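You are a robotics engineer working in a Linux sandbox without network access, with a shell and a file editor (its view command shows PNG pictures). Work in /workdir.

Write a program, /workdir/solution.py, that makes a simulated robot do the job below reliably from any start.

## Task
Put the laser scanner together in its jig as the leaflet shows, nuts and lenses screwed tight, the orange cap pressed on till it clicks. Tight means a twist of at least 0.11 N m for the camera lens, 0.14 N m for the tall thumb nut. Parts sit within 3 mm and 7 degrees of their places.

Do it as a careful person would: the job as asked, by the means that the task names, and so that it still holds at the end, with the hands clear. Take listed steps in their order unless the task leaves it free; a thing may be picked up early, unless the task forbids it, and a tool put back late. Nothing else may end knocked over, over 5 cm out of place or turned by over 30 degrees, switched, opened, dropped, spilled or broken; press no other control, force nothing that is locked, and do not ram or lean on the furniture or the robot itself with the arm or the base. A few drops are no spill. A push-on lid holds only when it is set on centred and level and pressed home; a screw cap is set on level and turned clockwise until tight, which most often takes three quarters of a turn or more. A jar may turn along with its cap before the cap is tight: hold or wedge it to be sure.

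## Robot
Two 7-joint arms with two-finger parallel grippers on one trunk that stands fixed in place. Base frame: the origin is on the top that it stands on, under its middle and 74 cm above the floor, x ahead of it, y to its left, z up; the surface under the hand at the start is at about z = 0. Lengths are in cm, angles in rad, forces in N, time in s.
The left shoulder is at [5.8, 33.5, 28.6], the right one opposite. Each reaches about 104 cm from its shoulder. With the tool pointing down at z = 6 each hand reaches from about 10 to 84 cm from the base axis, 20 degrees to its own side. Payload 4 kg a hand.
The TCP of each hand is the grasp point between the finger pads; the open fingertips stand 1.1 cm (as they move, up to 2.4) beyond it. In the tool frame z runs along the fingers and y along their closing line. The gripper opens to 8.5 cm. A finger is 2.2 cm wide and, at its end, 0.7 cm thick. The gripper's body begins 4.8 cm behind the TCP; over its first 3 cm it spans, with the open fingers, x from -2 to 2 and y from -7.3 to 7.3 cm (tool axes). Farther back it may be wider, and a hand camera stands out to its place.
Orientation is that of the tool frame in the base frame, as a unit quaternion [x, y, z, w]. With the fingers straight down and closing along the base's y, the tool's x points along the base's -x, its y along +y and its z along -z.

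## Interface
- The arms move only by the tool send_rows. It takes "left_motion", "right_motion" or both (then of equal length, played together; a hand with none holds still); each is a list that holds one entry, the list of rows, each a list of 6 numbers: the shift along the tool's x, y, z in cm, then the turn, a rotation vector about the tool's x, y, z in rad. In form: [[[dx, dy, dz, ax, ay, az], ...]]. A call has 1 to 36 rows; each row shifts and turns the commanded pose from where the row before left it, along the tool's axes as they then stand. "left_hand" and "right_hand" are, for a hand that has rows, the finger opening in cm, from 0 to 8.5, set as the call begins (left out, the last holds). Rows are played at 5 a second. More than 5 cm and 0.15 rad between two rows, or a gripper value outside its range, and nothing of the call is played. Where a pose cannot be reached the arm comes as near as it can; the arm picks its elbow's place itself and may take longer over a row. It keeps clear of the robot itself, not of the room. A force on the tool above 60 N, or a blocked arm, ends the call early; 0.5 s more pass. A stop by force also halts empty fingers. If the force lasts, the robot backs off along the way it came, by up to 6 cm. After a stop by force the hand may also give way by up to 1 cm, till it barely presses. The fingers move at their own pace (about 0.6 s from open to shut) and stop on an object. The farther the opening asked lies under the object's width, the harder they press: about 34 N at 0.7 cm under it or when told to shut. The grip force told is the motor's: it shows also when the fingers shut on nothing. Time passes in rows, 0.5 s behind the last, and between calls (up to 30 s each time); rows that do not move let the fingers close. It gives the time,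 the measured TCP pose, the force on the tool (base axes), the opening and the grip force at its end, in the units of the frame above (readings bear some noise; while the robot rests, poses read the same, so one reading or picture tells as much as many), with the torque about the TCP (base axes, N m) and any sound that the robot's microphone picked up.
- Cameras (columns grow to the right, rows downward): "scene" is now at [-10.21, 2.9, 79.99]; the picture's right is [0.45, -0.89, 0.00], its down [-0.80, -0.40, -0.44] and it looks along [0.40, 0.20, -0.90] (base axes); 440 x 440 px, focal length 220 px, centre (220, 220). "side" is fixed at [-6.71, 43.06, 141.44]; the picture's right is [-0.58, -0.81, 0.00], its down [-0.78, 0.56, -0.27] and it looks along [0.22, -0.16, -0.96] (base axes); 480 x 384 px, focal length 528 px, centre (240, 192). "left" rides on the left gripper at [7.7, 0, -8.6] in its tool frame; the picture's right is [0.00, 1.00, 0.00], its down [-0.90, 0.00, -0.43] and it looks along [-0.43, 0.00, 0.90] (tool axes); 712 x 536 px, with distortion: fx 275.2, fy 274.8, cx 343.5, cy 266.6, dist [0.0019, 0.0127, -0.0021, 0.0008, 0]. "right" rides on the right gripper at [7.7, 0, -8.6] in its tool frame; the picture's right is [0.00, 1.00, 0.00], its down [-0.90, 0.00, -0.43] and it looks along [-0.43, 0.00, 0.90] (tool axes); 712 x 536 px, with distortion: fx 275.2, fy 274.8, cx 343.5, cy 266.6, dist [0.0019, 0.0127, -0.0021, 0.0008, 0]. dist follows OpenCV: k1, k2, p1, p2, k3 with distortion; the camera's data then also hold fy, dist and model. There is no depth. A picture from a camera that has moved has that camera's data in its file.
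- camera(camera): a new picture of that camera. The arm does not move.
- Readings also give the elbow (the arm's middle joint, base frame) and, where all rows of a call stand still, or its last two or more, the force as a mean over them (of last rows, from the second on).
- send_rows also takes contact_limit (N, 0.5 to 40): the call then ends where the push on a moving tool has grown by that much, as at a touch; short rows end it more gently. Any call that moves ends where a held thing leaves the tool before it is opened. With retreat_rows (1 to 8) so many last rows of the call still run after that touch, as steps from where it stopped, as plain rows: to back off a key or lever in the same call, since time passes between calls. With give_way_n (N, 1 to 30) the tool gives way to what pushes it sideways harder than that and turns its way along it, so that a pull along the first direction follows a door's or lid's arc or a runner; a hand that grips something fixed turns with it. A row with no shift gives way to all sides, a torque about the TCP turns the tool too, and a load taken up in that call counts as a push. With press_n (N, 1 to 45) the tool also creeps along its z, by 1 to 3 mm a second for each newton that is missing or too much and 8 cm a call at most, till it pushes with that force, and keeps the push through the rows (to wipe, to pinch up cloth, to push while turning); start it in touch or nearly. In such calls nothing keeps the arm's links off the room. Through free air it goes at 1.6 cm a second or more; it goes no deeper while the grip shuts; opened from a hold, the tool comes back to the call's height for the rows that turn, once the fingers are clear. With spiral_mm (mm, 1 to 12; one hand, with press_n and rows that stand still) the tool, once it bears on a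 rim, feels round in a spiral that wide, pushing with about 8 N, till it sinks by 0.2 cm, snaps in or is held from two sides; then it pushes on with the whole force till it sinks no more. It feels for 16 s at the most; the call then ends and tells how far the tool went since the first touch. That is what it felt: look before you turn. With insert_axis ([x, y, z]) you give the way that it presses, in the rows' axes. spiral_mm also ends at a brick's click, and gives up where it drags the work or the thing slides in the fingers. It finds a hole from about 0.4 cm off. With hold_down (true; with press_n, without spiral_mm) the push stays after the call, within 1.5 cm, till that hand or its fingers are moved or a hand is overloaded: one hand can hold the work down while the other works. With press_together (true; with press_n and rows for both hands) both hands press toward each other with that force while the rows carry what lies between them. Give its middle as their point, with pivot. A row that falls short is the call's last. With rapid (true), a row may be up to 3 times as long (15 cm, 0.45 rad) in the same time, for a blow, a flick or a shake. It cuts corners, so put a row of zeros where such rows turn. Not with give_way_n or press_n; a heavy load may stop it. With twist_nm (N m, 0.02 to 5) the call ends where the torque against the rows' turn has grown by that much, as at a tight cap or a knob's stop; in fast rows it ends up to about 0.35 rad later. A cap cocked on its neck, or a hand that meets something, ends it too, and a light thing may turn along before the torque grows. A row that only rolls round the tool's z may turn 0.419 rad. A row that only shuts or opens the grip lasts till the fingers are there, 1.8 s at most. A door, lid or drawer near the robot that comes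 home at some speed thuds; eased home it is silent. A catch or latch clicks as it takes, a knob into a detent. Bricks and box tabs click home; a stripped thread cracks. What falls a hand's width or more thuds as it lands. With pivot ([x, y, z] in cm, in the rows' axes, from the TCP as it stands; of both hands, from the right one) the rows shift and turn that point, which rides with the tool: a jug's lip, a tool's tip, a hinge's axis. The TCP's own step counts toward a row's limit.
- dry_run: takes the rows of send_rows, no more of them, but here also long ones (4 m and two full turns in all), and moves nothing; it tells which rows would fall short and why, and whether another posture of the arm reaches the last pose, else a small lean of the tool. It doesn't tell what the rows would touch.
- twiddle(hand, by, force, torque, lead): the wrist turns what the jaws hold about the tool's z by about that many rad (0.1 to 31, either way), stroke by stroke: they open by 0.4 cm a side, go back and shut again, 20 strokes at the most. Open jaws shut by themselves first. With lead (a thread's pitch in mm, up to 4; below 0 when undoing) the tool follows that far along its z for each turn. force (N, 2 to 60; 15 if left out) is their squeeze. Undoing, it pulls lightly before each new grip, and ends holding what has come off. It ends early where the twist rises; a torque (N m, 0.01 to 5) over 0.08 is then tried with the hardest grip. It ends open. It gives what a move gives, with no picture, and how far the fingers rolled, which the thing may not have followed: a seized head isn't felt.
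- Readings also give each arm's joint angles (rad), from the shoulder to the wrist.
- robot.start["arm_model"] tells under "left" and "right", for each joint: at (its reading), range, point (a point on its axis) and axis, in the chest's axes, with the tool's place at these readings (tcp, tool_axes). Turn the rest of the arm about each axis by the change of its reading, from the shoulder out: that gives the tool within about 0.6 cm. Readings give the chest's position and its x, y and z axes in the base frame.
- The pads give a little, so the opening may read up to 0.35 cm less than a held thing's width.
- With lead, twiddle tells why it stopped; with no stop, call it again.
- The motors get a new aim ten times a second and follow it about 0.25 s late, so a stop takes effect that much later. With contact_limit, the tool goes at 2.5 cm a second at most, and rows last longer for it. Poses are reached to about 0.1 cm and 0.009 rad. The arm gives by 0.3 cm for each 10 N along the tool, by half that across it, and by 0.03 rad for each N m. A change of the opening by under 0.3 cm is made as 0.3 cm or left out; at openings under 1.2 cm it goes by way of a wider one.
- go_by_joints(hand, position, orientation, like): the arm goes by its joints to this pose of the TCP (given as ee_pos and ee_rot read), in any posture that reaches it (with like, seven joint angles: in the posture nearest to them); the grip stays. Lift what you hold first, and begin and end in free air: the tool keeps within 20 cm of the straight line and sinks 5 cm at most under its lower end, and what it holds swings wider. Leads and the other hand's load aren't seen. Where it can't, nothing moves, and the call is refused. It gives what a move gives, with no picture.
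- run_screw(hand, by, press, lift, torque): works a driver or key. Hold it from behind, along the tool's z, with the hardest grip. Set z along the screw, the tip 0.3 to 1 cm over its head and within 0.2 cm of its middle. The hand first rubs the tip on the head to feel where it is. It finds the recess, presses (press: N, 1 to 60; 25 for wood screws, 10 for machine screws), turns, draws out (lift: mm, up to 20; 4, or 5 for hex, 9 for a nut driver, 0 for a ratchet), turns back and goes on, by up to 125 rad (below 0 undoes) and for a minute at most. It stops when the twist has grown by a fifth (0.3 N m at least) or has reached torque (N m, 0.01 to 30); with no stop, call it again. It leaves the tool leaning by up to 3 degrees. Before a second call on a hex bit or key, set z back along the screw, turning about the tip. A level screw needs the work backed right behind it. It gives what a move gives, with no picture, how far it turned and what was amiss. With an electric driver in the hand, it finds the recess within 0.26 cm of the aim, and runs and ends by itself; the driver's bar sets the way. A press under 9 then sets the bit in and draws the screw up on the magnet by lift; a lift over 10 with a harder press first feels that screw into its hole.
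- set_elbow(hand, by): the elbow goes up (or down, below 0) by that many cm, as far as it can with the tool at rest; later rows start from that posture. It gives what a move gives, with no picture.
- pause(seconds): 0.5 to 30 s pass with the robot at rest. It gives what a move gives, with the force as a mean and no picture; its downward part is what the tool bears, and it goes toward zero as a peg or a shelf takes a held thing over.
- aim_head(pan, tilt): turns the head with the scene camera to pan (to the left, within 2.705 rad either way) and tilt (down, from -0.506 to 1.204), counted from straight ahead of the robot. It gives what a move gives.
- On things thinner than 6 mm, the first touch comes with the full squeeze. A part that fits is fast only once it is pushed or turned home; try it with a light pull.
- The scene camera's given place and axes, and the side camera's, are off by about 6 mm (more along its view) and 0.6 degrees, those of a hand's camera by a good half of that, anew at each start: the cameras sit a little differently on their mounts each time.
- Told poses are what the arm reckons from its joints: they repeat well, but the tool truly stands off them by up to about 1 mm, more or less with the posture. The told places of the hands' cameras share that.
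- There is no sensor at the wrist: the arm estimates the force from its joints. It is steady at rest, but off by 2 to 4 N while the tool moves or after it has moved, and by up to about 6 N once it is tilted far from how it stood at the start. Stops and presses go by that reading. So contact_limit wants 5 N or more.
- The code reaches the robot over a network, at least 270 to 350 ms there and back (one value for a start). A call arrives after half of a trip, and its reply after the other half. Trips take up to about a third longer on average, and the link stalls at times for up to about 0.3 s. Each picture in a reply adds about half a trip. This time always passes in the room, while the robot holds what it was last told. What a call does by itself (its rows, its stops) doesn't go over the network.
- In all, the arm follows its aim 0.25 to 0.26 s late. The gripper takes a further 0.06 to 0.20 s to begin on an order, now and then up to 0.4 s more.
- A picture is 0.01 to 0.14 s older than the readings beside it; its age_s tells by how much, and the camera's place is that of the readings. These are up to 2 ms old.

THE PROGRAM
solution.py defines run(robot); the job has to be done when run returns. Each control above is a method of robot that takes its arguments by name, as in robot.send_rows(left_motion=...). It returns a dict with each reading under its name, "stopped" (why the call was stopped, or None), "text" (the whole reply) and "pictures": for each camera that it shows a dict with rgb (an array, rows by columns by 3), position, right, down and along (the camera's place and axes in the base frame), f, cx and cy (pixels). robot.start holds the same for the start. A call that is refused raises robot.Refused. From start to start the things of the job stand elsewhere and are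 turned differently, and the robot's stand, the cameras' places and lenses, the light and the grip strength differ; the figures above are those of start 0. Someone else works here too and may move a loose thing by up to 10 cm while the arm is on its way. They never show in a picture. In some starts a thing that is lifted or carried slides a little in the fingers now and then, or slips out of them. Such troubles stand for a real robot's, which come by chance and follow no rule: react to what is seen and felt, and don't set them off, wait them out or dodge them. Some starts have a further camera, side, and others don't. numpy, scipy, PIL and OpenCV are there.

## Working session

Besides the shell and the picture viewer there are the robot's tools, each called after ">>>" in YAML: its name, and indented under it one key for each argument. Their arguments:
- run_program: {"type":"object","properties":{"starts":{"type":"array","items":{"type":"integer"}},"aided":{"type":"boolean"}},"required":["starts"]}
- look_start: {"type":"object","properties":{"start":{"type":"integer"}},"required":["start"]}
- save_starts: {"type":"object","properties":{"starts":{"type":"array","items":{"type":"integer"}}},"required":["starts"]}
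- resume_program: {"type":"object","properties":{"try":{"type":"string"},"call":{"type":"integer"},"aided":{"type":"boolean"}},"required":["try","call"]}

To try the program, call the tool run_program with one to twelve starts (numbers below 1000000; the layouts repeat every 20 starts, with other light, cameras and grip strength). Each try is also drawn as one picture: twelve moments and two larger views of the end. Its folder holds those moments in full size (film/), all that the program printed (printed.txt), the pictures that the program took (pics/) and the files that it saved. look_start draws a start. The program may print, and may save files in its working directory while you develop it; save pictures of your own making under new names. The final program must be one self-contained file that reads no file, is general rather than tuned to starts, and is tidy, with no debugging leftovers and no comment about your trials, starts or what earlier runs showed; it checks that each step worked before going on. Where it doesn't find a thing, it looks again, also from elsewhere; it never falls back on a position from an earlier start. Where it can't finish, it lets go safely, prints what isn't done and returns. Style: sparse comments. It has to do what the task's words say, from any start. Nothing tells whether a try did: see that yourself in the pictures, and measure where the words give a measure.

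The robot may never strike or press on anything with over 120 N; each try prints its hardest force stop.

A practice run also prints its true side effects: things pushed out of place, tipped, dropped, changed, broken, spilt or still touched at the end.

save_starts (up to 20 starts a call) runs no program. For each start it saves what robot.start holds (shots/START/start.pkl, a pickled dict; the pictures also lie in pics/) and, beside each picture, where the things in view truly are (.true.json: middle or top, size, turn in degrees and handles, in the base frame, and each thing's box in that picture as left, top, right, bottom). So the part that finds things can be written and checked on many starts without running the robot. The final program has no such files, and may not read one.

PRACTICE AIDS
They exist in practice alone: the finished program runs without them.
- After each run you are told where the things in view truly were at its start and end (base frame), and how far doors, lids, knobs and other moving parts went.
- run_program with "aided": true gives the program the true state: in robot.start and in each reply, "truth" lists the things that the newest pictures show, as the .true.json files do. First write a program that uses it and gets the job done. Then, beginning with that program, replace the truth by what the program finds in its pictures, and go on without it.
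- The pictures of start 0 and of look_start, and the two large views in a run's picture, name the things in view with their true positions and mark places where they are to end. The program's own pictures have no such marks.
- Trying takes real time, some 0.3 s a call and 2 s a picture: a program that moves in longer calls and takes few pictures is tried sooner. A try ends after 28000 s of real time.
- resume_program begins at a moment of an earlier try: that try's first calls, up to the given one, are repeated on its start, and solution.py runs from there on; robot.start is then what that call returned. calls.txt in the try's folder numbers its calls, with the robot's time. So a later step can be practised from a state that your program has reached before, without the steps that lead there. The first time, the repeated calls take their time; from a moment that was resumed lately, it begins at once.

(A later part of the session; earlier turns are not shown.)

```bash
cd /workdir && cat src/d_parts.py
```

```text
# ---------------------------------------------------------------- the things

BOTH = (1, -1)
PLATE = 1.38
CAMERA_X, STUD_X, CARD_Y, BATTERY_Y = 7.2, 3.1, 1.84, -1.88

# Red and blue less green in percent, the slant of their scatter, its length and width; log brightness, its scatter.
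COLOURS = {
    "mat": (-8.9, -2.0, 0.34, 0.8, 0.3, 6.18, 0.2), "dim mat": (-12.5, -2.8, 0.25, 3.0, 0.7, 5.5, 0.45),
    "white": (-0.9, 0.4, 0.11, 0.5, 0.3, 6.47, 0.24),
    "grey": (-1.5, 2.0, 2.81, 0.6, 0.5, 6.28, 0.2), "steel": (-1.8, 1.4, 0.28, 1.6, 0.6, 6.2, 0.33),
    "case": (-2.4, 1.9, 2.73, 0.9, 0.5, 5.93, 0.34), "shade": (-3.9, 3.4, 2.97, 2.6, 1.9, 5.07, 0.51),
    "black": (-2.1, 2.4, 0.15, 2.5, 1.4, 5.3, 0.45), "hole": (-3.4, 1.9, 0.14, 2.6, 2.2, 4.3, 0.42),
    "navy": (-3.4, 12.3, 1.82, 5.5, 0.8, 5.48, 0.31), "yellow": (6.1, -23.6, 1.76, 6.3, 0.8, 6.21, 0.25),
    "card": (-19.9, -10.6, 0.53, 9.2, 1.4, 5.24, 0.5), "green": (-29.9, -17.4, 0.54, 8.8, 1.2, 5.5, 0.44),
    "teal": (-23.4, 1.4, 3.13, 6.4, 0.7, 5.85, 0.42), "brass": (4.8, -18.2, 1.72, 7.9, 3.5, 5.74, 0.43),
    "orange": (20.3, -12.2, 2.33, 8.0, 1.8, 5.98, 0.3), "violet": (0.0, 29.5, 2.0, 8.5, 2.3, 5.93, 0.2),
    "red": (35.2, -1.1, 3.09, 11.0, 0.9, 5.68, 0.25), "blue": (-9.4, 18.2, 2.13, 6.4, 1.1, 5.99, 0.36)}
MAT_RGB = np.array([125, 170, 160])

SHAPES = {
    "jig": Shape(2.4, [
        box("grey", 25, 11, 0, PLATE, corner=0.6), box("yellow", 0.73, 4.6, PLATE, 2.37, 10.49),
        *[box("yellow", 0.73, 1.4, PLATE, 2.37, -10.49, 1.6 * b) for b in BOTH],
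        *[box("yellow", 3, 0.75, PLATE, 2.37, 7.5 * a, 3.375 * b) for a in BOTH for b in BOTH]], 0.3),
    "optics board": Shape(2.0, [
        box("white", 24, 26, 0, 0.8, corner=0.6), rod("white", 2.76, 0.8, 2.0, 0, 9, 0.4),
        *[rod("white", 2.55, 0.8, 1.46, 7.5 * a, -8.5, 0.4) for a in BOTH]], 0.35),
    "casing board": Shape(1.6, [
        box("white", 24, 26, 0, 0.8, corner=0.6), box("white", 8, 2, 0.8, 1.6, -6, -10, 0.4),
        box("white", 8.6, 1.3, 0.8, 1.6, 5.5, -10, 0.4), *[box("white", 0.8, 5.4, 0.8, 1.6, x, 8.4) for x in (-7, 8)]], 0.35),
    "shell": Shape(5.0, [
        box("case", 20, 5.8, 0, 1.33, wall=0.3), box("shade", 19.8, 5.6, 0.03, 0.3), box("brass", 1.4, 1.1, 0.3, 1.0, -10.7),
        rod("shade", 2.4, 0.3, 1.3, wall=0.26), box("green", 8.35, 1.03, 0.3, 1.18, 0, CARD_Y, 0.28),
        box("teal", 7.58, 1.6, 0.3, 1.11, 0, BATTERY_Y, 0.27),
        *[box("shade", 3.72, 3.72, 0.3, 1.25, CAMERA_X * a, 0, 0.3) for a in BOTH],
        *[rod("brass", 1.0, 0.3, 2.88, STUD_X * a) for a in BOTH], *[rod("steel", 0.6, 2.88, 5.0, STUD_X * a) for a in BOTH]]),
    "cover": Shape(2.2, [
        box("case", 20, 5.8, 0, 2.2), spot("hole", 1.25, 2.2),
        *[spot("hole", size, 2.2, x * a) for size, x in ((2.36, CAMERA_X), (0.6, STUD_X)) for a in BOTH]]),
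    "card": Shape(2.5, [box("card", 7.6, 0.3, 0, 2.5),
                        *[box("black", size, 0.32, 1.2, 2.05, x) for size, x in ((1.15, -2.2), (1.75, 0), (1.15, 2.2))]], 0.2),
    "battery": Shape(2.5, [box("teal", 7, 1, 0, 2.5)], 0.2),
    "laser": Shape(4.2, [rod("red", 1.8, 0, 2.55), rod("brass", 1.22, 2.55, 4.2)], 0.17),
    "camera": Shape(4.2, [box("steel", 3, 3, 0, 2.55), rod("black", 2.3, 2.55, 4.2, wall=0.33)], 0.17),
    "nut": Shape(2.3, [rod("steel", 1.3, 0, 1.15), rod("steel", 2.2, 1.15, 2.3), spot("black", 0.6, 0), spot("black", 0.6, 2.3)], 0.15),
    "ring": Shape(0.9, [rod("blue", 4.2, 0, 0.9, wall=0.86)], 0.17),
    "cap": Shape(1.4, [rod("orange", 2.1, 0, 1.4), spot("violet", 1.12, 1.4)], 0.15),
    "lens": Shape(3.3, [rod("steel", 1.5, 0, 0.82), rod("black", 2.8, 0.82, 3.3), spot("navy", 2.05, 3.3)], 0.17),
}

HOLDERS = {"card": shift(5.5, -10, 1.25), "battery": shift(-6, -10, 1.25)}
EYES = sphere(120)
FACES = np.array([np.eye(4), turn("x", PI), *[turn("x", PI / 2) @ turn("z", k * PI / 2) for k in range(4)]])


def draw(weights, n):
    """Evenly spread picks in proportion to the weights."""
    total = np.cumsum(weights)
    return np.searchsorted(total, (np.arange(n) + 0.5) / n * total[-1])


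class Kind:
    """A shape with its turns that look alike (spin 0: round) and the odds of resting on each face."""

    def __init__(self, name, spin, faces=(1, 0, 0, 0, 0, 0), leans=0.6):
        self.name, self.spin, self.faces, self.leans = name, spin, np.array(faces) / sum(faces), leans
        self.shape = shape = SHAPES[name]
        self.alikes = turn("z", np.linspace(0, 2 * PI, spin or 1, endpoint=False))
        if name == "battery":
            self.alikes = np.r_[self.alikes, self.alikes @ FACES[1]]
        self.skin = skin = shape.surface(0.15)
        self.hull = skin[draw(skin[:, 6] * (1 + 3 * (skin[:, 5] < 0)), int(100 + 30 * shape.radius)), :3]
        colour = np.array([list(COLOURS).index(c) for c in shape.colours])[skin[:, 7].astype(int)]
        area = skin[:, 6] * ((skin[:, 5] > -1) | (self.faces[0] < 1))
        chosen = draw(area / np.sqrt(np.bincount(colour, area)[colour]), 360)
        points, self.colour, normals = skin[chosen, :3], colour[chosen], skin[chosen, 3:6]
        if not leans:
            halo = column(outline(*shape.high[:2] + 0.8, 0, 0.7)[0], shape.low[2])
            points, normals = np.r_[points, halo], np.r_[normals, np.tile(UP, (len(halo), 1))]
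            self.colour = np.r_[self.colour, np.zeros(len(halo), int)]
        self.points = np.float32(points)
        self.weights = np.float32([~shape.blocks(points + 0.02 * normals, eye) * np.maximum(normals @ eye, 0) for eye in EYES])
        self.weights /= self.weights.sum(1)[EYES[:, 2] > 0].mean()

    def gap(self, A, B):
        """Distance and angle between poses, where turns that look alike count for nothing."""
        if not self.spin:
            return gap(A, B)[0], np.arccos(np.clip(np.sum(A[..., :3, 2] * B[..., :3, 2], -1), -1, 1))
        return gap(A, B)[0], np.min([gap(A, B @ S)[1] for S in self.alikes], 0)

    def odds(self, T):
        """A discount on lying upside down, for kinds that hardly ever do."""
        return 0.7 if T[2, 2] < -0.7 and not self.faces[1] and len(self.alikes) <= max(self.spin, 1) else 1.0

    def levelled(self, T):
        """Poses turned the short way onto their nearest face."""
        R = T[:, :3, :3]
        up = R[:, 2]
        face = np.eye(3)[np.abs(up).argmax(1)] * np.sign(up)
        if not self.spin:
            face = np.where(np.abs(up[:, 2:]) > 0.7, UP * np.sign(up), unit(up * [1, 1, 0]))
        axis = np.cross(face, up)
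        return pose(R @ rotation(unit(axis) * np.arcsin(np.minimum(norm(axis), 1))[:, None]), T[:, :3, 3])

    def orientations(self, n):
        lean = RNG.uniform(0, self.leans, n) * (RNG.random(n) < 0.4)
        yaws = turn("z", RNG.uniform(0, 2 * PI, (2, n)))
        return yaws[0] @ turn("x", lean) @ yaws[1] @ FACES[RNG.choice(6, n, p=self.faces)]


TUMBLES = (10, 3, 2, 2, 2, 2)
KINDS = {kind.name: kind for kind in [
    Kind("jig", 1, leans=0), Kind("optics board", 1, leans=0), Kind("casing board", 1, leans=0),
    Kind("shell", 1, leans=0.5), Kind("cover", 2, leans=0.3), Kind("card", 2, (3, 0, 1, 0, 1, 0)),
    Kind("battery", 2, (4, 0, 4, 1, 0, 0)), Kind("laser", 0, TUMBLES), Kind("ring", 0), Kind("cap", 0, TUMBLES),
    Kind("lens", 0, TUMBLES), Kind("camera", 4, TUMBLES), Kind("nut", 0, TUMBLES)]}


class Thing:
    def __init__(self, kind, T, merit=1.0):
        self.kind, self.T, self.merit = kind, T, merit

    @property
    def place(self):
        return self.T[:3, 3]


class Relief:
    """The heights of things over the table."""
    CELL, CORNER, SIZE = 0.2, np.array([-15.0, -90.0]), (520, 1000)

    def __init__(self, things):
        self.heights = np.zeros(self.SIZE, np.float32)
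        for thing in things:
            points = apply(thing.T, thing.kind.skin[:, :3])
            np.maximum.at(self.heights.reshape(-1), self.cells(points), np.float32(points[:, 2]))
        self.grown = {}

    def cells(self, points):
        i, j = (np.clip((points[..., k] - self.CORNER[k]) / self.CELL, 0, self.SIZE[k] - 1).astype(int) for k in (0, 1))
        return i * self.SIZE[1] + j

    def over(self, points, margin):
        """The heights of points over the things, widened by the margin (below 0: narrowed)."""
        if margin not in self.grown:
            disc = cv2.getStructuringElement(cv2.MORPH_ELLIPSE, (2 * round(abs(margin) / self.CELL) + 1,) * 2)
            self.grown[margin] = (cv2.dilate if margin > 0 else cv2.erode)(self.heights, disc)
        return points[..., 2] - self.grown[margin].take(self.cells(points))

    def rested(self, kind, T, margin=-0.4):
        return raised(T, -self.over(spread(T, kind.hull), margin).min(-1))
```

```bash
cd /workdir && cat src/e_vision.py
```

```text
# ---------------------------------------------------------------- pictures

def lookup(image, u, v, mode=cv2.INTER_LINEAR):
    return cv2.remap(image, np.float32(u), np.float32(v), mode)


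def colour_odds():
    """For each colour code, the log likelihood of each colour against that of a pixel at large."""
    a, b, light = grid(*[1.5 * np.sinh((np.arange(56) - 27.5) / 6.2)] * 2, 3.85 + np.arange(32) / 10)
    density = []
    for a0, b0, slant, length, width, level, scatter in COLOURS.values():
        z = (a - a0 + 1j * (b - b0)) * np.exp(-1j * slant)
        chroma = (1 + ((z.real / length) ** 2 + (z.imag / width) ** 2) / 4) ** -3 / (length * width)
        density.append(chroma * (1 + ((light - level) / scatter) ** 2 / 8) ** -4.5 / scatter)
    anything = 0.3 * density[0] + 0.15 * density[1] + 0.35 * density[2] + 0.2 * np.mean(density, 0) + 2e-4
    return np.float32(np.log(np.array(density) / anything))


ODDS = colour_odds()


def colour_codes(rgb):
    """Code the pixels by colour, with the green mat as the measure of light and cast."""
    r, g, b = sample = np.float32(rgb[:rgb.shape[0] * 2 // 3:4, ::4]).reshape(-1, 3).T
    mat = (g > 1.1 * r) & (g < 1.9 * r) & (g > b) & (g > 60) & (g < 250)
    gain = MAT_RGB / np.median(sample[:, mat], 1) if mat.mean() > 0.03 else np.ones(3)
    r, g, b = np.moveaxis(np.float32(rgb) * np.float32(gain), -1, 0)
    burnt = (rgb[..., 1] > 251) & (rgb[..., 0] > 225)
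    total = r + g + b + 45
    i, j = (np.clip(np.arcsinh(np.where(burnt, white, 100 * (c - g) / total) / 1.5) * 6.2 + 28, 0, 55).astype(np.int32)
            for c, white in zip((r, b), COLOURS["white"]))
    return (i * 56 + j) * 32 + np.clip(np.log(total) * 10 - 38, 0, 31).astype(np.int32)


class View:
    """A picture without distortion. Its camera is at carrier @ mount; calibration refines mount in place."""

    def __init__(self, picture, mount=None, width=None):
        self.f = np.array([picture["f"], picture.get("fy", picture["f"])])
        self.centre = np.array([picture["cx"], picture["cy"]])
        self.rgb = np.ascontiguousarray(picture["rgb"])
        self.clear = np.ones(self.rgb.shape[:2], np.uint8)
        if picture.get("dist") is not None:
            K = np.r_[np.c_[np.diag(self.f), self.centre], [UP]]
            self.rgb, self.clear = (cv2.undistort(a, K, np.asarray(picture["dist"], float)) for a in (self.rgb, self.clear))
        axes = Rotation.from_matrix(np.transpose([picture[k] for k in ("right", "down", "along")])).as_matrix()
        self.mount = np.eye(4) if mount is None else mount
        self.carrier = pose(axes, picture["position"]) @ (np.eye(4) if mount is None else inv(MOUNT))
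        if width is not None:
            for x0, x1, corners in gripper_pieces(width)[:9]:
                self.hide(apply(self.carrier, np.array([(x, y, z) for x in (x0, x1) for y, z in corners])))
        self.clear = cv2.erode(self.clear, np.ones((9, 9), np.uint8), borderValue=0)
        self.codes = colour_codes(self.rgb)

    def silhouette(self, points):
        """The pixels of the convex body with these corners."""
        seen = apply(inv(self.camera), points)
        before, behind = seen[seen[:, 2] > 1], seen[seen[:, 2] <= 1, None]
        cuts = behind + (before - behind) * (1 - behind[..., 2:]) / (before - behind)[..., 2:]
        mask = np.zeros_like(self.clear)
        if len(before):
            corners = np.int32(np.round(self.pixels(np.r_[before, cuts.reshape(-1, 3)])))
            cv2.fillConvexPoly(mask, cv2.convexHull(corners), 1)
        return mask

    def hide(self, points):
        self.clear[self.silhouette(points) > 0] = 0

    @property
    def camera(self):
        return self.carrier @ self.mount

    def pixels(self, seen):
        return seen[..., :2] / np.maximum(seen[..., 2:], 0.5) * self.f + self.centre

    def project(self, points):
        return self.pixels(apply(inv(self.camera), points))

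    def index(self, uv):
        return tuple(np.moveaxis(np.clip(uv[..., ::-1] + 0.5, 0, np.array(self.clear.shape) - 1).astype(int), -1, 0))

    def shows(self, uv):
        return self.clear[self.index(uv)] > 0

    def rays(self, uv):
        return unit(column((uv - self.centre) / self.f, 1.0)) @ self.camera[:3, :3].T


class EdgeMatch:
    """The steps in colour found across the visible edges of a shape in one view."""

    def __init__(self, view, shape, T, reach, others=()):
        self.view, self.shape = view, shape
        seen = inv(view.camera) @ T
        self.eye = inv(seen)[:3, 3]
        edges = shape.edges(self.eye)
        uv = view.pixels(apply(seen, edges[:, :3]))
        tangent = view.pixels(apply(seen, edges[:, :3] + 0.01 * edges[:, 3:])) - uv
        index = np.flatnonzero(view.shows(uv))
        for other, U in [(shape, T), *others]:
            points = apply(inv(U) @ T, edges[index, :3])
            index = index[~other.blocks(points, unit((inv(U) @ view.camera)[:3, 3] - points))]
        self.index, self.points, self.uv = index, edges[index, :3], uv[index]
        along = unit(tangent[index])
        self.normal = along[:, ::-1] * [-1, 1]
        self.scale = view.f[0] / np.maximum(apply(seen, self.points)[:, 2], 1)
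        self.length = np.minimum(norm(tangent[index]) * 100 * shape.spacing / 3, 1)
        self.offsets = self.strengths = np.zeros((len(index), 1))
        if len(index):
            n = int(2 * reach * np.median(self.scale)) + 7
            at = self.uv[:, None] + np.arange(-n, n + 1)[:, None] * 0.5 * self.normal[:, None]
            colours = sum(np.float32(lookup(view.rgb, *np.moveaxis(at + k * along[:, None], -1, 0))) for k in (-1.2, 0, 1.2))
            colours = np.sqrt(colours / 3 + 12)
            step = norm(colours[:, 4:] + colours[:, 3:-1] - colours[:, 1:-3] - colours[:, :-4]) / 2
            a, b, c = step[:, :-2], step[:, 1:-1], step[:, 2:]
            peak = (b >= a) & (b > c) & view.shows(at[:, 3:-3])
            self.offsets = 0.5 * (np.arange(3 - n, n - 2) + peak * 0.5 * (a - c) / np.minimum(a - 2 * b + c, -1e-6))
            self.strengths = peak * b * b / (b * b + 0.25)

    def moved(self, seen, points=None):
        """How many pixels the edges lie across from where they were matched."""
        uv = self.view.pixels(apply(seen, self.points if points is None else points))
        return np.sum((uv - self.uv) * self.normal, -1)

    def targets(self, now, tolerance):
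        """For each edge point the likeliest step, and its weight."""
        sigma = np.maximum(tolerance * self.scale, 0.7)[:, None]
        weights = self.strengths * np.exp(-0.5 * ((self.offsets - now[:, None]) / sigma) ** 2)
        best = np.arange(len(now)), weights.argmax(1)
        return self.offsets[best], weights[best] * self.length


def solve_edges(matches, seen, sigma, spent, reach):
    """The parameters x at which the poses seen(x), one for each match, put the edges on their steps.

    spent + x is held near zero, with the standard deviations sigma.
    """
    x = np.zeros(len(sigma))
    probes = np.r_[[x], 1e-3 * np.eye(len(x))]
    for tolerance in np.geomspace(reach / 1.5, 0.03, 6):
        H, g = np.diag(sigma ** -2.0), -(spent + x) * sigma ** -2.0
        for match, T in zip(matches, seen(x + probes)):
            now = match.moved(T)
            target, weight = match.targets(now[0], tolerance)
            J = (now[1:] - now[0]) * 1e3
            H, g = H + J * weight @ J.T, g + J * weight @ (target - now[0])
        x = x + np.linalg.solve(H, g)
    return x


# ---------------------------------------------------------------- finding things

class Evidence:
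    """How much more each pixel of a view looks like a kind's colours than like what is known to be there."""

    def __init__(self, view, kind, known, allowed):
        self.view, self.kind, self.allowed = view, kind, allowed
        explained = np.zeros(view.codes.shape, np.float32)
        for thing in known:
            if not thing.kind.name.endswith("board"):
                inside = np.nonzero(cv2.dilate(view.silhouette(apply(thing.T, thing.kind.hull)), np.ones((5, 5))))
                odds = ODDS[list(set(thing.kind.colour) - {0})][:, view.codes[inside]].max(0) + 1
                explained[inside] = np.maximum(explained[inside], odds)
        colours, self.layer = np.unique(kind.colour, return_inverse=True)
        mat = ODDS[:2].max(0)
        odds = [2 * mat if c == 0 else np.maximum(3 * ODDS[c], -2 * np.exp(mat)) if kind.name.endswith("board") else ODDS[c]
                for c in colours]
        self.maps = np.int8([np.tanh((row.take(view.codes) - explained) / 2 + 0.15) * 120 for row in odds]) | 1
        self.maps *= (view.clear > 0) & ((explained == 0) | bool(kind.leans))
        K = np.r_[np.c_[np.diag(view.f), view.centre + 0.5], [UP]]
        self.matrix = np.float32(K @ inv(view.camera)[:3])

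    def score(self, T, every=1, bare=True):
        """For each pose the evidence under its bare points, and the share of it that is in sight."""
        T = np.float32(T)
        eye = (np.float32(self.view.camera[:3, 3]) - T[:, :3, 3])[:, None] @ T[:, :3, :3]
        weights = self.kind.weights[(eye[:, 0] @ np.float32(EYES.T)).argmax(1), ::every]
        x, y, z = np.moveaxis(spread(self.matrix @ T, self.kind.points[::every]), -1, 0)
        _, rows, columns = self.maps.shape
        z = np.maximum(z, 0.01)
        u, v = np.clip(x / z, 0, columns - 1).astype(np.int32), np.clip(y / z, 0, rows - 1).astype(np.int32)
        values = self.maps.take((np.int32(self.layer[::every] * rows) + v) * columns + u) * bare
        return np.array([np.sum(weights * values, 1) * every / 120, np.sum(weights * (values != 0), 1) / (weights.sum(1) + 1e-6)])

    def guesses(self, n, relief):
        """Poses at rest that put some point of the kind on some pixel of that point's colour."""
        kind = self.kind
        likely = np.maximum(self.maps[:, ::2, ::2] / np.float32(120), 0) ** 3
        likely[0] *= kind.colour.min() > 0
        eye, rays = self.view.camera[:3, 3], self.view.rays(2.0 * np.transpose(grid(*map(np.arange, likely.shape[1:])))[:, ::-1])
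        ground = eye + rays * (eye[2] - 2) / np.maximum(-rays[:, 2:], 0.01)
        likely *= self.allowed(ground).reshape(likely.shape[1:])
        likely /= np.sqrt(likely.sum((1, 2), keepdims=True) + 20)
        layer, pixel = np.divmod(draw(likely.ravel() + 1e-9, n), len(rays))
        T, rays = kind.orientations(n), rays[pixel]
        odds = kind.weights[((-rays[:, None] @ T[:, :3, :3])[:, 0] @ EYES.T).argmax(1)] + 1e-6
        point = kind.points[(odds * (self.layer == layer[:, None]) * RNG.random(odds.shape)).argmax(1)]
        offset = (T[:, :3, :3] @ point[..., None])[..., 0]
        T[:, 2, 3] = kind.shape.height / 2 + 0.4
        for _ in range(2):
            reach = (T[:, 2, 3] + offset[:, 2] - eye[2]) / np.minimum(rays[:, 2], -0.1)
            T[:, :2, 3] = (eye + reach[:, None] * rays - offset)[:, :2]
            T = relief.rested(kind, T)
        return T


def distinct(kind, T, scores, places, turns):
    """The best poses at so many places, with up to so many different turns at each."""
    kept, order = [], np.argsort(-scores)
    while len(order) and places:
        here = norm(T[order, :3, 3] - T[order[0], :3, 3]) < 1.2 + kind.shape.radius / 3
        local, order, places = order[here], order[~here], places - 1
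        for _ in range(turns):
            if len(local):
                kept.append(local[0])
                local = local[kind.gap(T[local], T[local[0]])[1] > 0.4]
    return T[kept]


FREE, LEVEL = np.array([0.4, 0.4, 0.4, 0.3, 0.3, 0.3]), np.array([0.5, 0.5, 0.005, 1e-4, 1e-4, 0.3])


def refine(things, views, others=(), sigma=FREE, reaches=(0.35, 0.18, 0.08), axes=np.eye(3)):
    """Fit things as one body to the edges in the views, with sigma along the axes.

    Returns the motion that does it, and the lengths of their edges borne out and in sight.
    """
    frame, motion, spent, pairs = pose(axes, things[0].place), np.eye(4), np.zeros(6), []
    for thing in things:
        hull = apply(thing.T, thing.kind.hull)
        near = [other for other in [*things, *others] if other is not thing
                and other.kind.shape.distance(apply(inv(other.T), hull[::4])).min() < 3]
        pairs += [(view, thing, near) for view in views if view.shows(view.project(hull)).any()]

    def after(step):
        return frame @ nudge(np.eye(4), spent + step) @ inv(frame)

    for reach in reaches:
        matches = [EdgeMatch(view, thing.kind.shape, motion @ thing.T, reach,
                             [(other.kind.shape, motion @ other.T if other in things else other.T) for other in near])
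                   for view, thing, near in pairs]
        bodies = [(inv(view.camera), thing.T) for view, thing, _ in pairs]
        step = solve_edges(matches, lambda x: [A @ M @ T for M in [after(x)] for A, T in bodies], sigma, spent, reach)
        motion, spent = after(step), spent + step
    support = [(match.targets(match.moved(A @ motion @ T), 0.03)[1].sum(), match.length.sum())
               for match, (A, T) in zip(matches, bodies)]
    return motion, np.sum(support + [(0, 5)], 0)


def calibrate(jig, views, mounts):
    """Fit the jig and the hand cameras' mounts together."""
    sigma, spent = np.array([0.5, 0.5, 0.05] + [0.3, 0.3, 0.4, 0.006, 0.006, 0.006] * len(mounts)), 0
    columns = {id(mount): slice(3 + 6 * i, 9 + 6 * i) for i, mount in enumerate(mounts)}

    def seen(x):
        T = jig.T @ flat(x[:, 0], x[:, 1], 0, x[:, 2])
        return [inv(view.carrier @ nudge(view.mount, x[:, columns[id(view.mount)]])) @ T for view in views]

    for reach in (0.8, 0.5, 0.3, 0.12, 0.08):
        step = solve_edges([EdgeMatch(view, jig.kind.shape, jig.T, reach) for view in views], seen, sigma, spent, reach)
        jig.T, spent = jig.T @ flat(step[0], step[1], 0, step[2]), spent + step
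        for mount in mounts:
            mount[:] = nudge(mount, step[columns[id(mount)]])


class Judge:
    """Rates poses of a kind by the colours and edges in some views, among the things that are known."""

    def __init__(self, kind, views, known, allowed=lambda places: places[:, 2] < np.inf, resting=True):
        self.kind, self.views, self.known, self.allowed = kind, views, known, allowed
        self.relief = Relief(known if kind.leans and resting else [])
        self.evidence = [Evidence(view, kind, known, allowed) for view in views]
        self.leeway = 1.6 * (kind.leans and not any("board" in thing.kind.name for thing in known)) if resting else np.inf

    def score(self, T, every=1):
        bare = self.relief.over(spread(T, self.kind.points[::every]), 0.2) > -0.1
        total, sight = sum(evidence.score(T, every, bare) for evidence in self.evidence)
        hull = spread(T, self.kind.hull)
        amiss = np.maximum(-self.relief.over(hull, -0.4).min(-1), self.relief.over(hull, 0.2).min(-1) - self.leeway)
        return total / (sight + 1) - 0.4 * np.maximum(amiss - 0.2, 0) - 10 * ~self.allowed(T[:, :3, 3])

    def fit(self, T, *how):
        """The thing at the best pose near T, with its merit."""
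        motion, (borne, length) = refine([Thing(self.kind, T)], self.views, self.known, *how)
        T = motion @ T
        colour = max(self.score(T[None])[0], 0)
        return Thing(self.kind, T, colour ** 0.4 * borne / length * (length / 100) ** 0.15 * self.kind.odds(T))


def search(kind, views, known, allowed, places, turns, hints=()):
    """Look for a kind by its colours, then by its edges. Returns candidates with their merits."""
    judge = Judge(kind, views, known, allowed)
    relief, score = judge.relief, judge.score
    T, size = np.concatenate([e.guesses((2000 + 1000 * places) // len(views), relief) for e in judge.evidence]), kind.shape.radius
    scores = score(T, 4)
    for stage, reach in enumerate(np.geomspace(0.3 + size / 6, 0.08, 12)):
        T = distinct(kind, T, scores, places * max(4 - stage // 2, 1), turns + 3)
        sigma = reach * np.array([1, 1, 0.4, *[min(1 / size, 2 / kind.shape.height) * (kind.leans > 0)] * 2, 1 / size])
        steps = RNG.normal(size=(min(1800 // len(T), 50), len(T), 6)) * sigma
        steps *= RNG.random(steps.shape) < 0.6
        steps[0] = 0
        tries = nudge(np.tile(T, (len(steps), 1, 1)), steps.reshape(-1, 6))
        tries[len(T)::5] = relief.rested(kind, kind.levelled(tries[len(T)::5]))
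        scores = score(tries, 3 if stage < 8 else 1).reshape(len(steps), -1)
        T, scores = tries[scores.argmax(0) * len(T) + np.arange(len(T))], scores.max(0)
    good = scores > 0.2 * max(scores.max(), 0)
    starts = list(distinct(kind, T[good], scores[good], places, turns))
    if not kind.leans:
        starts = [T @ turn("z", k * PI / 2) for T in starts for k in range(4)]
    if kind.spin == 4:
        starts += [T @ turn("z", PI / 4) for T in starts[::turns]]
    found = []
    for start in starts + [T for T in hints if allowed(T[None, :3, 3])[0]]:
        if kind.leans:
            found.append(judge.fit(start))
            start = found[-1].T
        level = min((relief.rested(kind, kind.levelled(start[None]), margin)[0] for margin in (-0.4, 0)),
                    key=lambda T: gap(T, start)[0])
        if gap(level, start)[1] < 0.4 and not judge.leeway:
            found.append(judge.fit(level, LEVEL, (0.35, 0.18, 0.08) if kind.leans else (1.2, 0.5, 0.15)))
            found[-1].merit *= 1.08
    return found


def overlap(a, b):
    return min(p.kind.shape.distance(apply(inv(p.T) @ q.T, 0.9 * q.kind.hull)).min() for p, q in ((a, b), (b, a))) < -0.1


def find(names, views, known, allowed, hints=(), least=0.2):
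    """Find the named things, letting them vie for the places."""
    hints = [*hints, *[Thing(KINDS[name], board.T @ T) for board in known if board.kind.name == "casing board"
                       for name, T in HOLDERS.items()]]
    candidates = []
    for kind in map(KINDS.get, dict.fromkeys(names)):
        starts = [hint.T for hint in hints if hint.kind is kind]
        candidates += search(kind, views, known, allowed, names.count(kind.name) + 3, 4 if kind.leans else 1, starts)
    found, names = [], list(names)
    for thing in sorted(candidates, key=lambda thing: -thing.merit):
        if thing.merit > least and thing.kind.name in names and not any(
                overlap(thing, other) or norm(thing.place - other.place) < 1.8 for other in found):
            found.append(thing)
            names.remove(thing.kind.name)
    return found
```

```bash
cd /workdir && cat src/f_room.py src/g_plan.py
```

```text
# ---------------------------------------------------------------- the room

BALL = sphere(30)
MAST = np.array([[-1.0, 0, 0], [-10, 0, 80]])
PILLARS = {side: shoulder(side) * np.array([[1, 1, 0], [1, 1, 1]]) for side in SIDES}
LEAFLET_WIDTH, LEAFLET_DEPTH, LEAFLET_HEIGHT, LEAFLET_LEAN = 42, 19.3, 26.5, 13.5


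def to_segment(points, ends):
    way = ends[1] - ends[0]
    return norm(points - ends[0] - np.clip((points - ends[0]) @ way / (way @ way), 0, 1)[..., None] * way)


def hide_rod(view, ends, radius):
    view.hide(np.concatenate([end + radius * BALL for end in ends]))


class Room:
    """The table and the leaflet, from where the green mat shows. Walls stand at the far and the left edge."""
    XS, YS = np.arange(-15, 95), np.arange(-85, 115)

    def __init__(self, views):
        ground = column(np.transpose(grid(self.XS, self.YS)), 0).reshape(len(self.XS), -1, 3)
        seen = green = 0
        for view in views:
            index = view.index(view.project(ground))
            shown = view.clear[index] > 0
            seen, green = seen + shown, green + (shown & (ODDS[:2, view.codes[index]].max(0) > 0.4))
        self.bare = green > 0.6 * seen
        mat = cv2.morphologyEx(np.uint8(green > 0.15 * seen), cv2.MORPH_OPEN, np.ones((3, 3)))
        rows, columns = self.XS[mat.sum(1) > 20], self.YS[mat.sum(0) > 12]
        if len(rows) < 30 or len(columns) < 30:
            raise Setback("the table is not to be seen")
        self.far, self.right, self.left = rows.max(), columns.min(), columns.max()

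        covered = np.float32(np.where(mat, -1, seen > 0) * (self.YS >= self.right) * (self.YS <= self.left))
        pattern = np.pad(np.ones((7, LEAFLET_WIDTH + 1), np.float32), ((3, 0), (5, 5)), constant_values=-1)
        fit = cv2.filter2D(covered, -1, pattern, anchor=(pattern.shape[1] // 2, 3))
        fit[np.abs(self.XS - (self.far - LEAFLET_DEPTH - 1)) > 4] = -np.inf
        i, j = np.unravel_index(fit.argmax(), fit.shape)
        self.leaflet = np.array([self.XS[i] - 0.5, self.YS[j], 0])

    def mask(self, view):
        """Leave only the table in a view."""
        view.clear &= view.silhouette(np.transpose(grid([-2.0, self.far], [self.right - 1, self.left], [0, 9.0])))
        side = [(-0.5, 0), (LEAFLET_DEPTH + 1, 0), (LEAFLET_LEAN, LEAFLET_HEIGHT + 1)]
        view.hide(self.leaflet + [(x, b * (LEAFLET_WIDTH / 2 + 1), z) for x, z in side for b in BOTH])
        return view

    def is_bare(self, points):
        i, j = (np.clip(np.round(points[..., k] - axis[0]), 0, len(axis) - 1).astype(int) for k, axis in enumerate((self.XS, self.YS)))
        return self.bare[i, j]

    def distance(self, points):
        """How far points are from the walls, the shelf over the table, the leaflet and the camera's mast."""
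        x, y, z = np.moveaxis(points, -1, 0)
        ahead, aside = self.leaflet[0] - x, np.abs(y - self.leaflet[1])
        face = (ahead * LEAFLET_HEIGHT + z * LEAFLET_LEAN) / np.hypot(LEAFLET_HEIGHT, LEAFLET_LEAN)
        leaflet = np.maximum(np.maximum(face, z - LEAFLET_HEIGHT), aside - LEAFLET_WIDTH / 2)
        shelf = np.maximum(self.far - 33 - x, 0.9 * (60 - z + 0.45 * (self.far - x)))
        return np.min([self.far - 1.5 - x, self.left - 1.5 - y, leaflet, shelf, to_segment(points, MAST) - 5], 0)


# ---------------------------------------------------------------- moving the arms

def hand_balls(width):
    """Balls in the tool frame that cover the gripper: x, y, z and radius."""
    fingers = [(0, b * (width / 2 + 0.5), fingertip(width) - z, r) for b in BOTH for z, r in ((0.7, 1.3), (3.0, 1.8))]
    wide = [(x, b * y, z, r) for b in BOTH for x, y, z, r in ((0, 4.8, -5.5, 2.6), (5.8, 2.7, -14.8, 2.8))]
    return np.array(fingers + wide + [(0, 0, -10, 4.3), (8.1, 0, -9.9, 2.8), (-4.4, 0, -9.8, 2.6)])


@functools.lru_cache(None)
def hand_points(width):
    """Points on the fingers' ends, and coarser ones on the rest of the gripper."""
    fine, coarse = [], []
    for number, (x0, x1, corners) in enumerate(gripper_pieces(width)):
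        points, spacing = (fine, 0.45) if number in (0, 1, 4, 5) else (coarse, 1.1)
        for a, b in zip(corners, np.roll(corners, 1, 0)):
            for y, z in np.linspace(a, b, int(norm(b - a) / spacing) + 1, endpoint=False):
                points += [(x, y, z) for x in np.linspace(x0, x1, int((x1 - x0) / spacing) + 2)]
    fine = np.array(fine)
    return fine[fine[:, 2] > fingertip(width) - 3], np.array(coarse)


class Arm:
    """One arm. Its tool is truly at aim, the commanded pose, nudged by error, which pictures tell."""

    def __init__(self, robot, side):
        self.robot, self.side, self.mount = robot, side, MOUNT.copy()
        self.held, self.grip, self.heard, self.is_parked = None, None, "", False
        self.read(robot.start)
        self.aim, self.error, self.lag = self.measured, np.zeros(6), np.zeros(3)

    def read(self, reply):
        self.measured = pose(Rotation.from_quat(reply[self.side + "_ee_rot"]).as_matrix(), reply[self.side + "_ee_pos"])
        self.q, self.width = np.array(reply[self.side + "_joint angles"]), reply[self.side + "_width"]

    @property
    def pose(self):
        return nudge(self.aim, self.error)

    def call(self, control, aim=None, **arguments):
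        """Run a control that should end at aim, or anywhere if that is None."""
        try:
            reply = getattr(self.robot, control)(**arguments)
        except self.robot.Refused as refusal:
            raise Setback(f"the {self.side} arm refused: {refusal}") from None
        self.read(reply)
        self.heard += "".join(text for text in reply["text"].splitlines() if text.startswith("heard"))
        self.stopped = reply["stopped"] or ""
        distance, angle = gap(self.measured, self.aim if aim is None else aim)
        self.arrived = aim is not None and not self.stopped and distance < 0.45 and angle < 0.035
        if self.arrived:
            self.aim, self.lag = aim, (self.measured - aim)[:3, 3]
        else:
            self.aim = pose((self.measured if angle > 0.02 else self.aim if aim is None else aim)[:3, :3], self.measured[:3, 3] - self.lag)
        if self.held and ("left the" in self.stopped or self.width < self.grip.width / 2 - 0.3):
            raise Slip(f"the {self.held.kind.name} slipped out")
        return reply

    def rows(self, rows, aim=None, **options):
        return self.call("send_rows", aim, **{self.side + "_motion": [np.asarray(rows).tolist()]}, **options)

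    def move(self, target, step=3.0, touch=None, opening=None):
        """Go straight to the target. With touch, stop at that force and tell whether it got there."""
        path = np.r_[[self.aim], line(self.aim, nudge(target, -self.error), step)]
        steps = inv(path[:-1]) @ path[1:]
        rows = np.c_[steps[:, :3, 3], rotvec(steps)]
        options = {"contact_limit": touch} if touch else {}
        if opening is not None:
            options[self.side + "_hand"] = opening
        for start in range(0, len(rows), 36):
            self.rows(rows[start:start + 36], path[min(start + 36, len(rows))], **options)
            if not self.arrived and not touch:
                raise Setback(f"the {self.side} arm fell short: {self.stopped}")
            if not self.arrived:
                break
        return self.arrived

    def swing(self, posture, target):
        """Go by the joints."""
        quaternion = Rotation.from_matrix(target[:3, :3]).as_quat()
        self.error = np.zeros(6)
        self.call("go_by_joints", target, hand=self.side, position=target[:3, 3].tolist(), orientation=quaternion.tolist(),
                  like=posture.tolist())
        if not self.arrived:
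            raise Setback(f"the {self.side} arm fell short: {self.stopped}")

    def set_jaws(self, opening):
        self.rows(np.zeros((2, 6)), self.aim, **{self.side + "_hand": float(min(opening, 8.5))})

    def press(self, force, **options):
        """Push straight down."""
        down = (-self.aim[2, :3]).tolist()
        self.rows(np.zeros((7, 6)), press_n=force, **({"insert_axis": down} if down[2] < 0.995 else {}), **options)

    def balls(self):
        hand = hand_balls(self.width)
        return np.r_[column(limbs(self.side, self.q), 5.0), column(apply(self.aim, hand[:, :3]), hand[:, 3])]

    def hide(self, view, own):
        joints = forward(self.side, self.q)[[1, 3, 5, 7], :3, 3]
        for ends, radius in zip([PILLARS[self.side], *zip(joints, joints[1:])], (6, 6.5) if own else (6, 6.5, 6.5, 10)):
            hide_rod(view, ends, radius)


# ---------------------------------------------------------------- planning

class Grip:
    """The tool poses, in a kind's frame, at which the pads close on a patch of two opposite sides."""

    def __init__(self, name, width, span, z0, z1, azimuth=0.0):
        self.kind, self.width, self.axes = KINDS[name], width, turn("z", azimuth)
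        lean, across, depth = grid(np.radians(np.arange(-180, 180, 7.5)), np.arange(-2, 3) * 0.4, np.arange(-0.3, 1.5, 0.13))
        tip, middle = fingertip(width), self.axes @ shift(z=(z0 + z1 - self.kind.shape.height) / 2)
        tools = middle @ turn("y", lean) @ DOWN @ shift(across, 0, depth - tip)

        def on_pad(points):
            x, _, z = np.moveaxis(spread(inv(tools), points), -1, 0)
            return x, z, np.minimum(1.1 - np.abs(x), tip - z)

        u, v = grid(np.linspace(-span, span, 7 if span else 1), np.linspace(z0 - z1, z1 - z0, 17) / 2)
        x, z, bite = on_pad(apply(middle, np.c_[u, 0 * u, v]))
        extent = np.hypot(*[np.maximum(np.where(bite > 0.1, a, -9).max(1) - np.where(bite > 0.1, a, 9).min(1), 0) for a in (x, z)])
        wider = self.kind.hull[np.abs(self.kind.hull @ self.axes[:3, 1]) > width / 2 + 0.1]
        good = (extent > 0.45) & (bite.max(1) > 0.3) & (on_pad(wider)[2] < -0.2).all(1)
        self.tools, self.lean, self.across = tools[good], lean[good], across[good]
        self.cost = 0.6 / extent[good] + 0.3 / bite.max(1)[good] + 0.15 * np.abs(self.across)
        self.tips = self.tools[:, 2, 3] - tip + self.kind.shape.height / 2
        self.turns = self.kind.alikes if self.kind.spin else turn("z", np.arange(24) * PI / 12)

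    def faces(self):
        """The ways to set the kind down with the jaws level, each at its height."""
        turns = self.axes @ turn("y", np.arange(4) * PI / 2) @ inv(self.axes)
        height = -apply(turns, self.kind.skin[:, :3])[..., 2].min(1)
        return raised(turns, height)[height < 2.6]


GRIPS = [
    Grip("shell", 5.8, 1.6, 0, 1.33), Grip("shell", 5.8, 1.6, 0, 1.33, PI), Grip("cover", 5.8, 1.6, 0, 2.2),
    Grip("card", 0.3, 1.6, 0.8, 2.5), Grip("card", 7.6, 0.15, 0, 2.5, PI / 2),
    Grip("battery", 1.0, 1.6, 0.4, 2.5), Grip("battery", 7.0, 0.5, 0, 2.5, PI / 2),
    Grip("laser", 1.22, 0, 2.55, 4.2), Grip("laser", 1.8, 0, 0, 2.55), Grip("camera", 3.0, 1.5, 0, 2.55),
    Grip("nut", 2.2, 0, 1.15, 2.3), Grip("ring", 4.2, 0, 0, 0.9), Grip("cap", 2.1, 0, 0, 1.4), Grip("lens", 2.8, 0, 0.82, 3.3)]

# Thread length and pitch, the torque to ask for, and how high over the part's foot the fingers sweep clear.
Thread = namedtuple("Thread", "length pitch torque tips")
THREADS = {"nut": Thread(0.7, 0.1, 0.28, 1.25), "lens": Thread(0.35, 0.125, 0.24, 2.1)}

Move = namedtuple("Move", "cost arm grip hold pick play outcome")
Stance = namedtuple("Stance", "tool q")
RELEASE = 0.8
FLAT = Relief([])


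def finger_cost(tools, width, opening, relief):
    """The cost of how near the gripper comes to the things; infinite where it would touch them."""
    cost, index = np.full(len(tools), np.inf), np.flatnonzero(tools[:, 2, 2] < -0.5)
    (shut, _), (wide, body) = hand_points(width), hand_points(min(opening, 8.5))
    fingers = np.r_[shut, wide]
    for points, margin, least in ((shut[shut[:, 2] > fingertip(width) - 0.01], 0.2, 0.09), (fingers, 0.2, 0.09), (body, 0.6, 0.5)):
        if len(index):
            over = np.concatenate([relief.over(spread(part, points), margin).min(-1)
                                   for part in np.array_split(tools[index], len(index) // 500 + 1)])
            cost[index] = np.where(over > least, 0.06 / np.clip(over, 0.01, 0.4) if points is not body else
                                   cost[index] + 0.5 / np.clip(over, 0.01, 2), np.inf)
            index = index[over > least]
    for margin in (0.4, 0.8) if len(index) else ():
        cost[index] += 0.35 * (relief.over(spread(tools[index], fingers[::3]), margin).min(-1) < 0.05)
    return cost


class Planner:
    """Works out postures, ways and grasps among the things that are known."""

    def __init__(self, arms):
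        self.arms, self.room, self.fixed, self.placed, self.loose = arms, None, [], [], []

    def things(self, *without):
        return [thing for thing in self.fixed + self.placed + self.loose if thing not in without]

    def other(self, arm):
        return next(other for other in self.arms if other is not arm)

    def clearance(self, arm, q, tools, width, obstacles):
        """How far postures keep from the room, the table, the pillars and these balls."""
        hand = hand_balls(width)
        points = np.concatenate([limbs(arm.side, q), apply(tools, hand[:, :3])], 1)
        count = points.shape[1] - len(hand)
        distance = np.minimum(self.room.distance(points), to_segment(points, PILLARS[self.other(arm).side]) - 5)
        distance[:, 6:] = np.minimum(distance[:, 6:], to_segment(points[:, 6:], PILLARS[arm.side]) - 6)
        distance[:, :count] = np.minimum(distance[:, :count], points[:, :count, 2] - 3)
        for *centre, radius in obstacles:
            distance = np.minimum(distance, norm(points - centre) - radius - 2)
        return (distance - np.r_[np.full(count, 4.8), hand[:, 3]]).min(1)

    def postures(self, arm, tools, width, obstacles=None):
        """The best posture for each tool pose and its cost; the other arm is taken to be parked."""
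        obstacles = self.other(arm).parked if obstacles is None else obstacles
        best, cost = np.zeros((len(tools), 7)), np.full(len(tools), np.inf)
        for swivel in (0, 0.35, -0.35, 0.7, -0.7):
            index = np.flatnonzero(cost > 0.6 + abs(swivel))
            q = inverse(arm.side, tools[index], swivel)
            index, q = index[slack(q) > 0], q[slack(q) > 0]
            if len(index):
                free = self.clearance(arm, q, tools[index], width, obstacles)
                new = (1.2 * abs(swivel) + 2 * np.maximum(0.3 - slack(q), 0) + 0.05 * q[:, 6] ** 2 + 0.25 * np.maximum(5 - free, 0)
                       + 3 * np.maximum(0.3 - np.abs(q[:, 5]), 0) * np.abs(q[:, 4]) + np.where(free > 0.8, 0, np.inf))
                better = new < cost[index]
                best[index[better]], cost[index[better]] = q[better], new[better]
        return best, cost

    def is_free(self, arm, q, tools, relief, margin):
        """Whether a path keeps off everything, or at least comes no nearer than it is at its ends."""
        room = self.clearance(arm, q, tools, arm.width, self.other(arm).balls())
        points = np.r_[hand_points(round(arm.width, 1))[0][::4], hand_points(round(arm.width, 1))[1][::2]]
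        if arm.held:
            points = np.r_[points, apply(arm.held.T, arm.held.kind.hull)]
        over = relief.over(spread(tools, points), 1.6).min(-1)
        return over.min() > margin and all(values.min() > min(least, values[0] - 0.3 * least, values[-1] - 0.3 * least)
                                           for values, least in ((room, 2.0), (slack(q), 0.01)))

    def route(self, arm, stance):
        """Straight up, over by the joints, straight down: as low as is safe. Returns the stances to swing through."""
        relief, ends = Relief(self.things()), [Stance(arm.aim, arm.q), stance]
        for floor in (0, 9, 12, 16, 21, 27, 33):
            lifted = []
            for tool, q in ends:
                path = line(tool, raised(tool, max(floor - tool[2, 3], 0)), 2.0)
                postures = np.r_[[q], follow(arm.side, q, path)]
                if self.is_free(arm, postures, np.r_[[tool], path], relief, -np.inf):
                    lifted.append(Stance(path[-1], postures[-1]))
            if len(lifted) < 2:
                continue
            for via in [], [arm.home], *([q] for q in self.vias(arm)):
                corners = [lifted[0].q, *via, lifted[1].q]
                q = np.concatenate([np.linspace(a, b, 30) for a, b in zip(corners, corners[1:])])
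                if (not via or floor >= 16) and self.is_free(arm, q, forward(arm.side, q)[7], relief, 2.0):
                    legs = np.concatenate([np.linspace(a, b, int(np.abs(b - a)[:6].max() / 1.2) + 2)[1:] for a, b in zip(corners, corners[1:])])
                    return [lifted[0], *map(Stance, forward(arm.side, legs[:-1])[7], legs[:-1]), lifted[1]]
        raise Setback(f"there is no free way for the {arm.side} arm")

    def vias(self, arm):
        x, y, yaw = grid([30, 38], [0, 15, 35], [PI - 1.3, PI, PI + 1.3])
        q, cost = self.postures(arm, flat(x, y * SIDES[arm.side], 24, yaw) @ DOWN, arm.width)
        return q[np.isfinite(cost)]

    def parking(self, arm):
        """A stance at the arm's own side of the table."""
        x, y, z, yaw = grid([14, 22, 30, 36], np.arange(36, 70, 4), [22, 28], PI + np.arange(-3, 4) * 0.5)
        tools = flat(x, y * SIDES[arm.side], z, yaw) @ DOWN
        q, cost = self.postures(arm, tools, 8.5, [])
        best = (cost - 0.06 * y + 0.01 * x).argmin()
        return Stance(tools[best], q[best])

    def vantage(self, arm, aim, eyes, yaw=None):
        """The cost and the stances of one tool orientation that put the camera at these places around the aim."""
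        yaws, pitch, roll, scale = grid(np.arange(16) * PI / 8, [0, 0.3, -0.3, 0.55, -0.55], [0, 0.3, -0.3, 0.55, -0.55], [1, 1.3])
        R = (turn("z", yaws) @ DOWN @ turn("y", pitch) @ turn("x", roll))[:, None, :3, :3]
        offsets = scale[:, None, None] * np.multiply(eyes, [1, 1, -1]) - MOUNT[:3, 3]
        tools = pose(R, aim + (R @ offsets[..., None])[..., 0]).reshape(-1, 4, 4)
        q, cost = self.postures(arm, tools, 8.5)
        over = Relief(self.things()).over(spread(tools, np.concatenate(hand_points(8.5))[::4]), 1.6).min(-1)
        cost = np.where((over > 2.5) & (tools[:, 2, 3] > 8.5), cost, np.inf) + 0.25 * np.abs(q - arm.q).max(1)
        cost = cost.reshape(len(R), -1).max(1) + 1.5 * np.hypot(pitch, roll) + 4 * (scale - 1) + RNG.uniform(0, 0.15, len(R))
        best = (cost + (0 if yaw is None else 2 * np.abs(wrap(yaws - yaw)))).argmin()
        chosen = slice(best * len(eyes), (best + 1) * len(eyes))
        return cost[best], list(map(Stance, tools[chosen], q[chosen]))

    def reaches(self, arms, grip, holds, frames, opening, relief):
        """For each arm and hold the least cost over the frames, with the frame's number and the stance."""
        tools = (frames @ holds[:, None]).reshape(-1, 4, 4)
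        fingers = finger_cost(tools, grip.width, opening, relief)
        index = np.flatnonzero(np.isfinite(fingers))
        for arm in arms:
            q, cost = np.zeros((len(tools), 7)), fingers.copy()
            q[index], strain = self.postures(arm, tools[index], opening)
            cost[index] += strain + RNG.uniform(0, 0.1, len(index))
            cost = cost.reshape(len(holds), len(frames)) + 0.6 * (frames[:, :3, 2] @ frames[0, :3, 2] < -0.99) * (len(frames) == 4)
            number = cost.argmin(1)
            best = np.arange(len(holds)) * len(frames) + number
            yield cost.min(1), number, Stance(tools[best], q[best])

    def seatings(self, kind, seat):
        """For each grip and arm the holds with which the kind can be put in its seat, and their costs."""
        relief, found = Relief(self.fixed + self.placed), []
        for grip in (grip for grip in GRIPS if grip.kind is kind):
            fit = np.abs(grip.lean) < 0.55
            if kind.name in (*THREADS, "cap"):
                fit = (grip.lean == 0) & (grip.across == 0) & (grip.tips > (THREADS[kind.name].tips if kind.name in THREADS else 0.4))
            holds, cost = grip.tools[fit], (grip.cost + 2 * np.abs(grip.lean) + 0.5 * np.abs(grip.across) + 1.5 * (grip.width > 6))[fit]
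            frames = seat @ grip.turns[grip.turns[:, 2, 2] > 0][::1 if kind.spin else 2]
            for arm, (strain, _, _) in zip(self.arms, self.reaches(self.arms, grip, holds, frames, grip.width + RELEASE, relief)):
                best = np.argsort(cost + strain)[:min(np.isfinite(strain).sum(), 150)]
                if len(best):
                    found.append((grip, arm, holds[best], (cost + strain)[best]))
        return found

    def picks(self, thing, grip, arm, holds, costs, play, relief):
        """Moves that pick the thing up with one of the holds, the best first."""
        frames = thing.T @ grip.turns
        if not thing.kind.spin:
            frames = thing.T @ turn("z", np.arctan2(thing.T[2, 1], thing.T[2, 0])) @ grip.turns
        (strain, _, picks), = self.reaches([arm], grip, holds, frames, grip.width + play, relief)
        costs = costs + strain + 0.5 * np.abs(picks.tool[:, 2, 1]) + 0.3 * arm.is_parked
        return [Move(costs[i], arm, grip, holds[i], Stance(picks.tool[i], picks.q[i]), play, None)
                for i in np.argsort(costs) if np.isfinite(costs[i])]

    def spot(self, arm, grip, hold, face, start, relief, takers):
        """The cost and stance of the best place in the open to set a thing down, within the takers' reach."""
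        room, count = self.room, 1500
        goals = flat(RNG.uniform(10, room.far - 20, count), RNG.uniform(room.right + 9, room.left - 12, count), 0,
                     RNG.uniform(-PI, PI, count)) @ face
        hull = spread(goals, grip.kind.hull[::3])
        goals = goals[(relief.over(hull * [1, 1, 0], 3.0).min(-1) > -0.05) & room.is_bare(hull).all(-1)]
        cost = finger_cost(goals @ hold, grip.width, grip.width + 1.4, relief) + 0.02 * norm(goals[:, :3, 3] - start)
        for taker in takers[:1]:
            cost += 0.2 * np.min([np.maximum(np.abs(norm((goals[:, :3, 3] - shoulder(t.side))[:, :2]) - 45) - 14, 0) for t in takers], 0)
        index = np.argsort(cost)[:min(np.isfinite(cost).sum(), 250)]
        q, strain = self.postures(arm, goals[index] @ hold, grip.width + 1.4)
        if not np.isfinite(strain).any():
            return np.inf, None
        best = (cost[index] + strain).argmin()
        return cost[index[best]] + strain[best], Stance(goals[index[best]] @ hold, q[best])

    def detours(self, thing, relief, play, takers, upright):
        """Moves that set the thing down in the open: upright, or else on some other face."""
        moves = []
        for grip in (grip for grip in GRIPS if grip.kind is thing.kind):
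            for face in grip.faces():
                if (face[2, 2] > 0.9) != upright or face[2, 2] < min(thing.T[2, 2] - 0.5, -0.5):
                    continue
                cost = grip.cost + finger_cost(face @ grip.tools, grip.width, grip.width + 1.4, FLAT) + tilt_of(face)
                order = np.argsort(cost)[:np.isfinite(cost).sum()]
                order = np.array([i for lean in set(grip.lean[order]) for i in order[grip.lean[order] == lean][:14]], int)
                for arm in self.arms if len(order) else ():
                    for move in self.picks(thing, grip, arm, grip.tools[order], cost[order], play, relief)[:12:4]:
                        cost_there, stance = self.spot(arm, grip, move.hold, face, thing.place, relief, takers)
                        if stance:
                            moves.append(move._replace(cost=move.cost + cost_there, outcome=stance))
        return sorted(moves, key=lambda move: move.cost)

    def plan(self, thing, seat):
        """The first move on the way to the seat: straight there, or by way of the table."""
        relief, seatings = Relief(self.things(thing)), self.seatings(thing.kind, seat)
        takers = list({arm: None for _, arm, _, _ in seatings})

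        def first(thing, stops, play):
            if not stops:
                moves = [move for way in seatings for move in self.picks(thing, *way, play, relief)[:1]]
                return min(moves, key=lambda move: move.cost, default=None)
            for move in self.detours(thing, relief, play, takers, stops == 1)[:4]:
                if first(Thing(thing.kind, move.outcome.tool @ inv(move.hold)), stops - 1, 1.4):
                    return move

        for stops, play in ((0, 1.4), (0, 0.8), (1, 1.4), (1, 0.8), (2, 1.4), (2, 0.8), (3, 0.8)) if seatings else ():
            move = first(thing, stops, play)
            if move:
                return move
```

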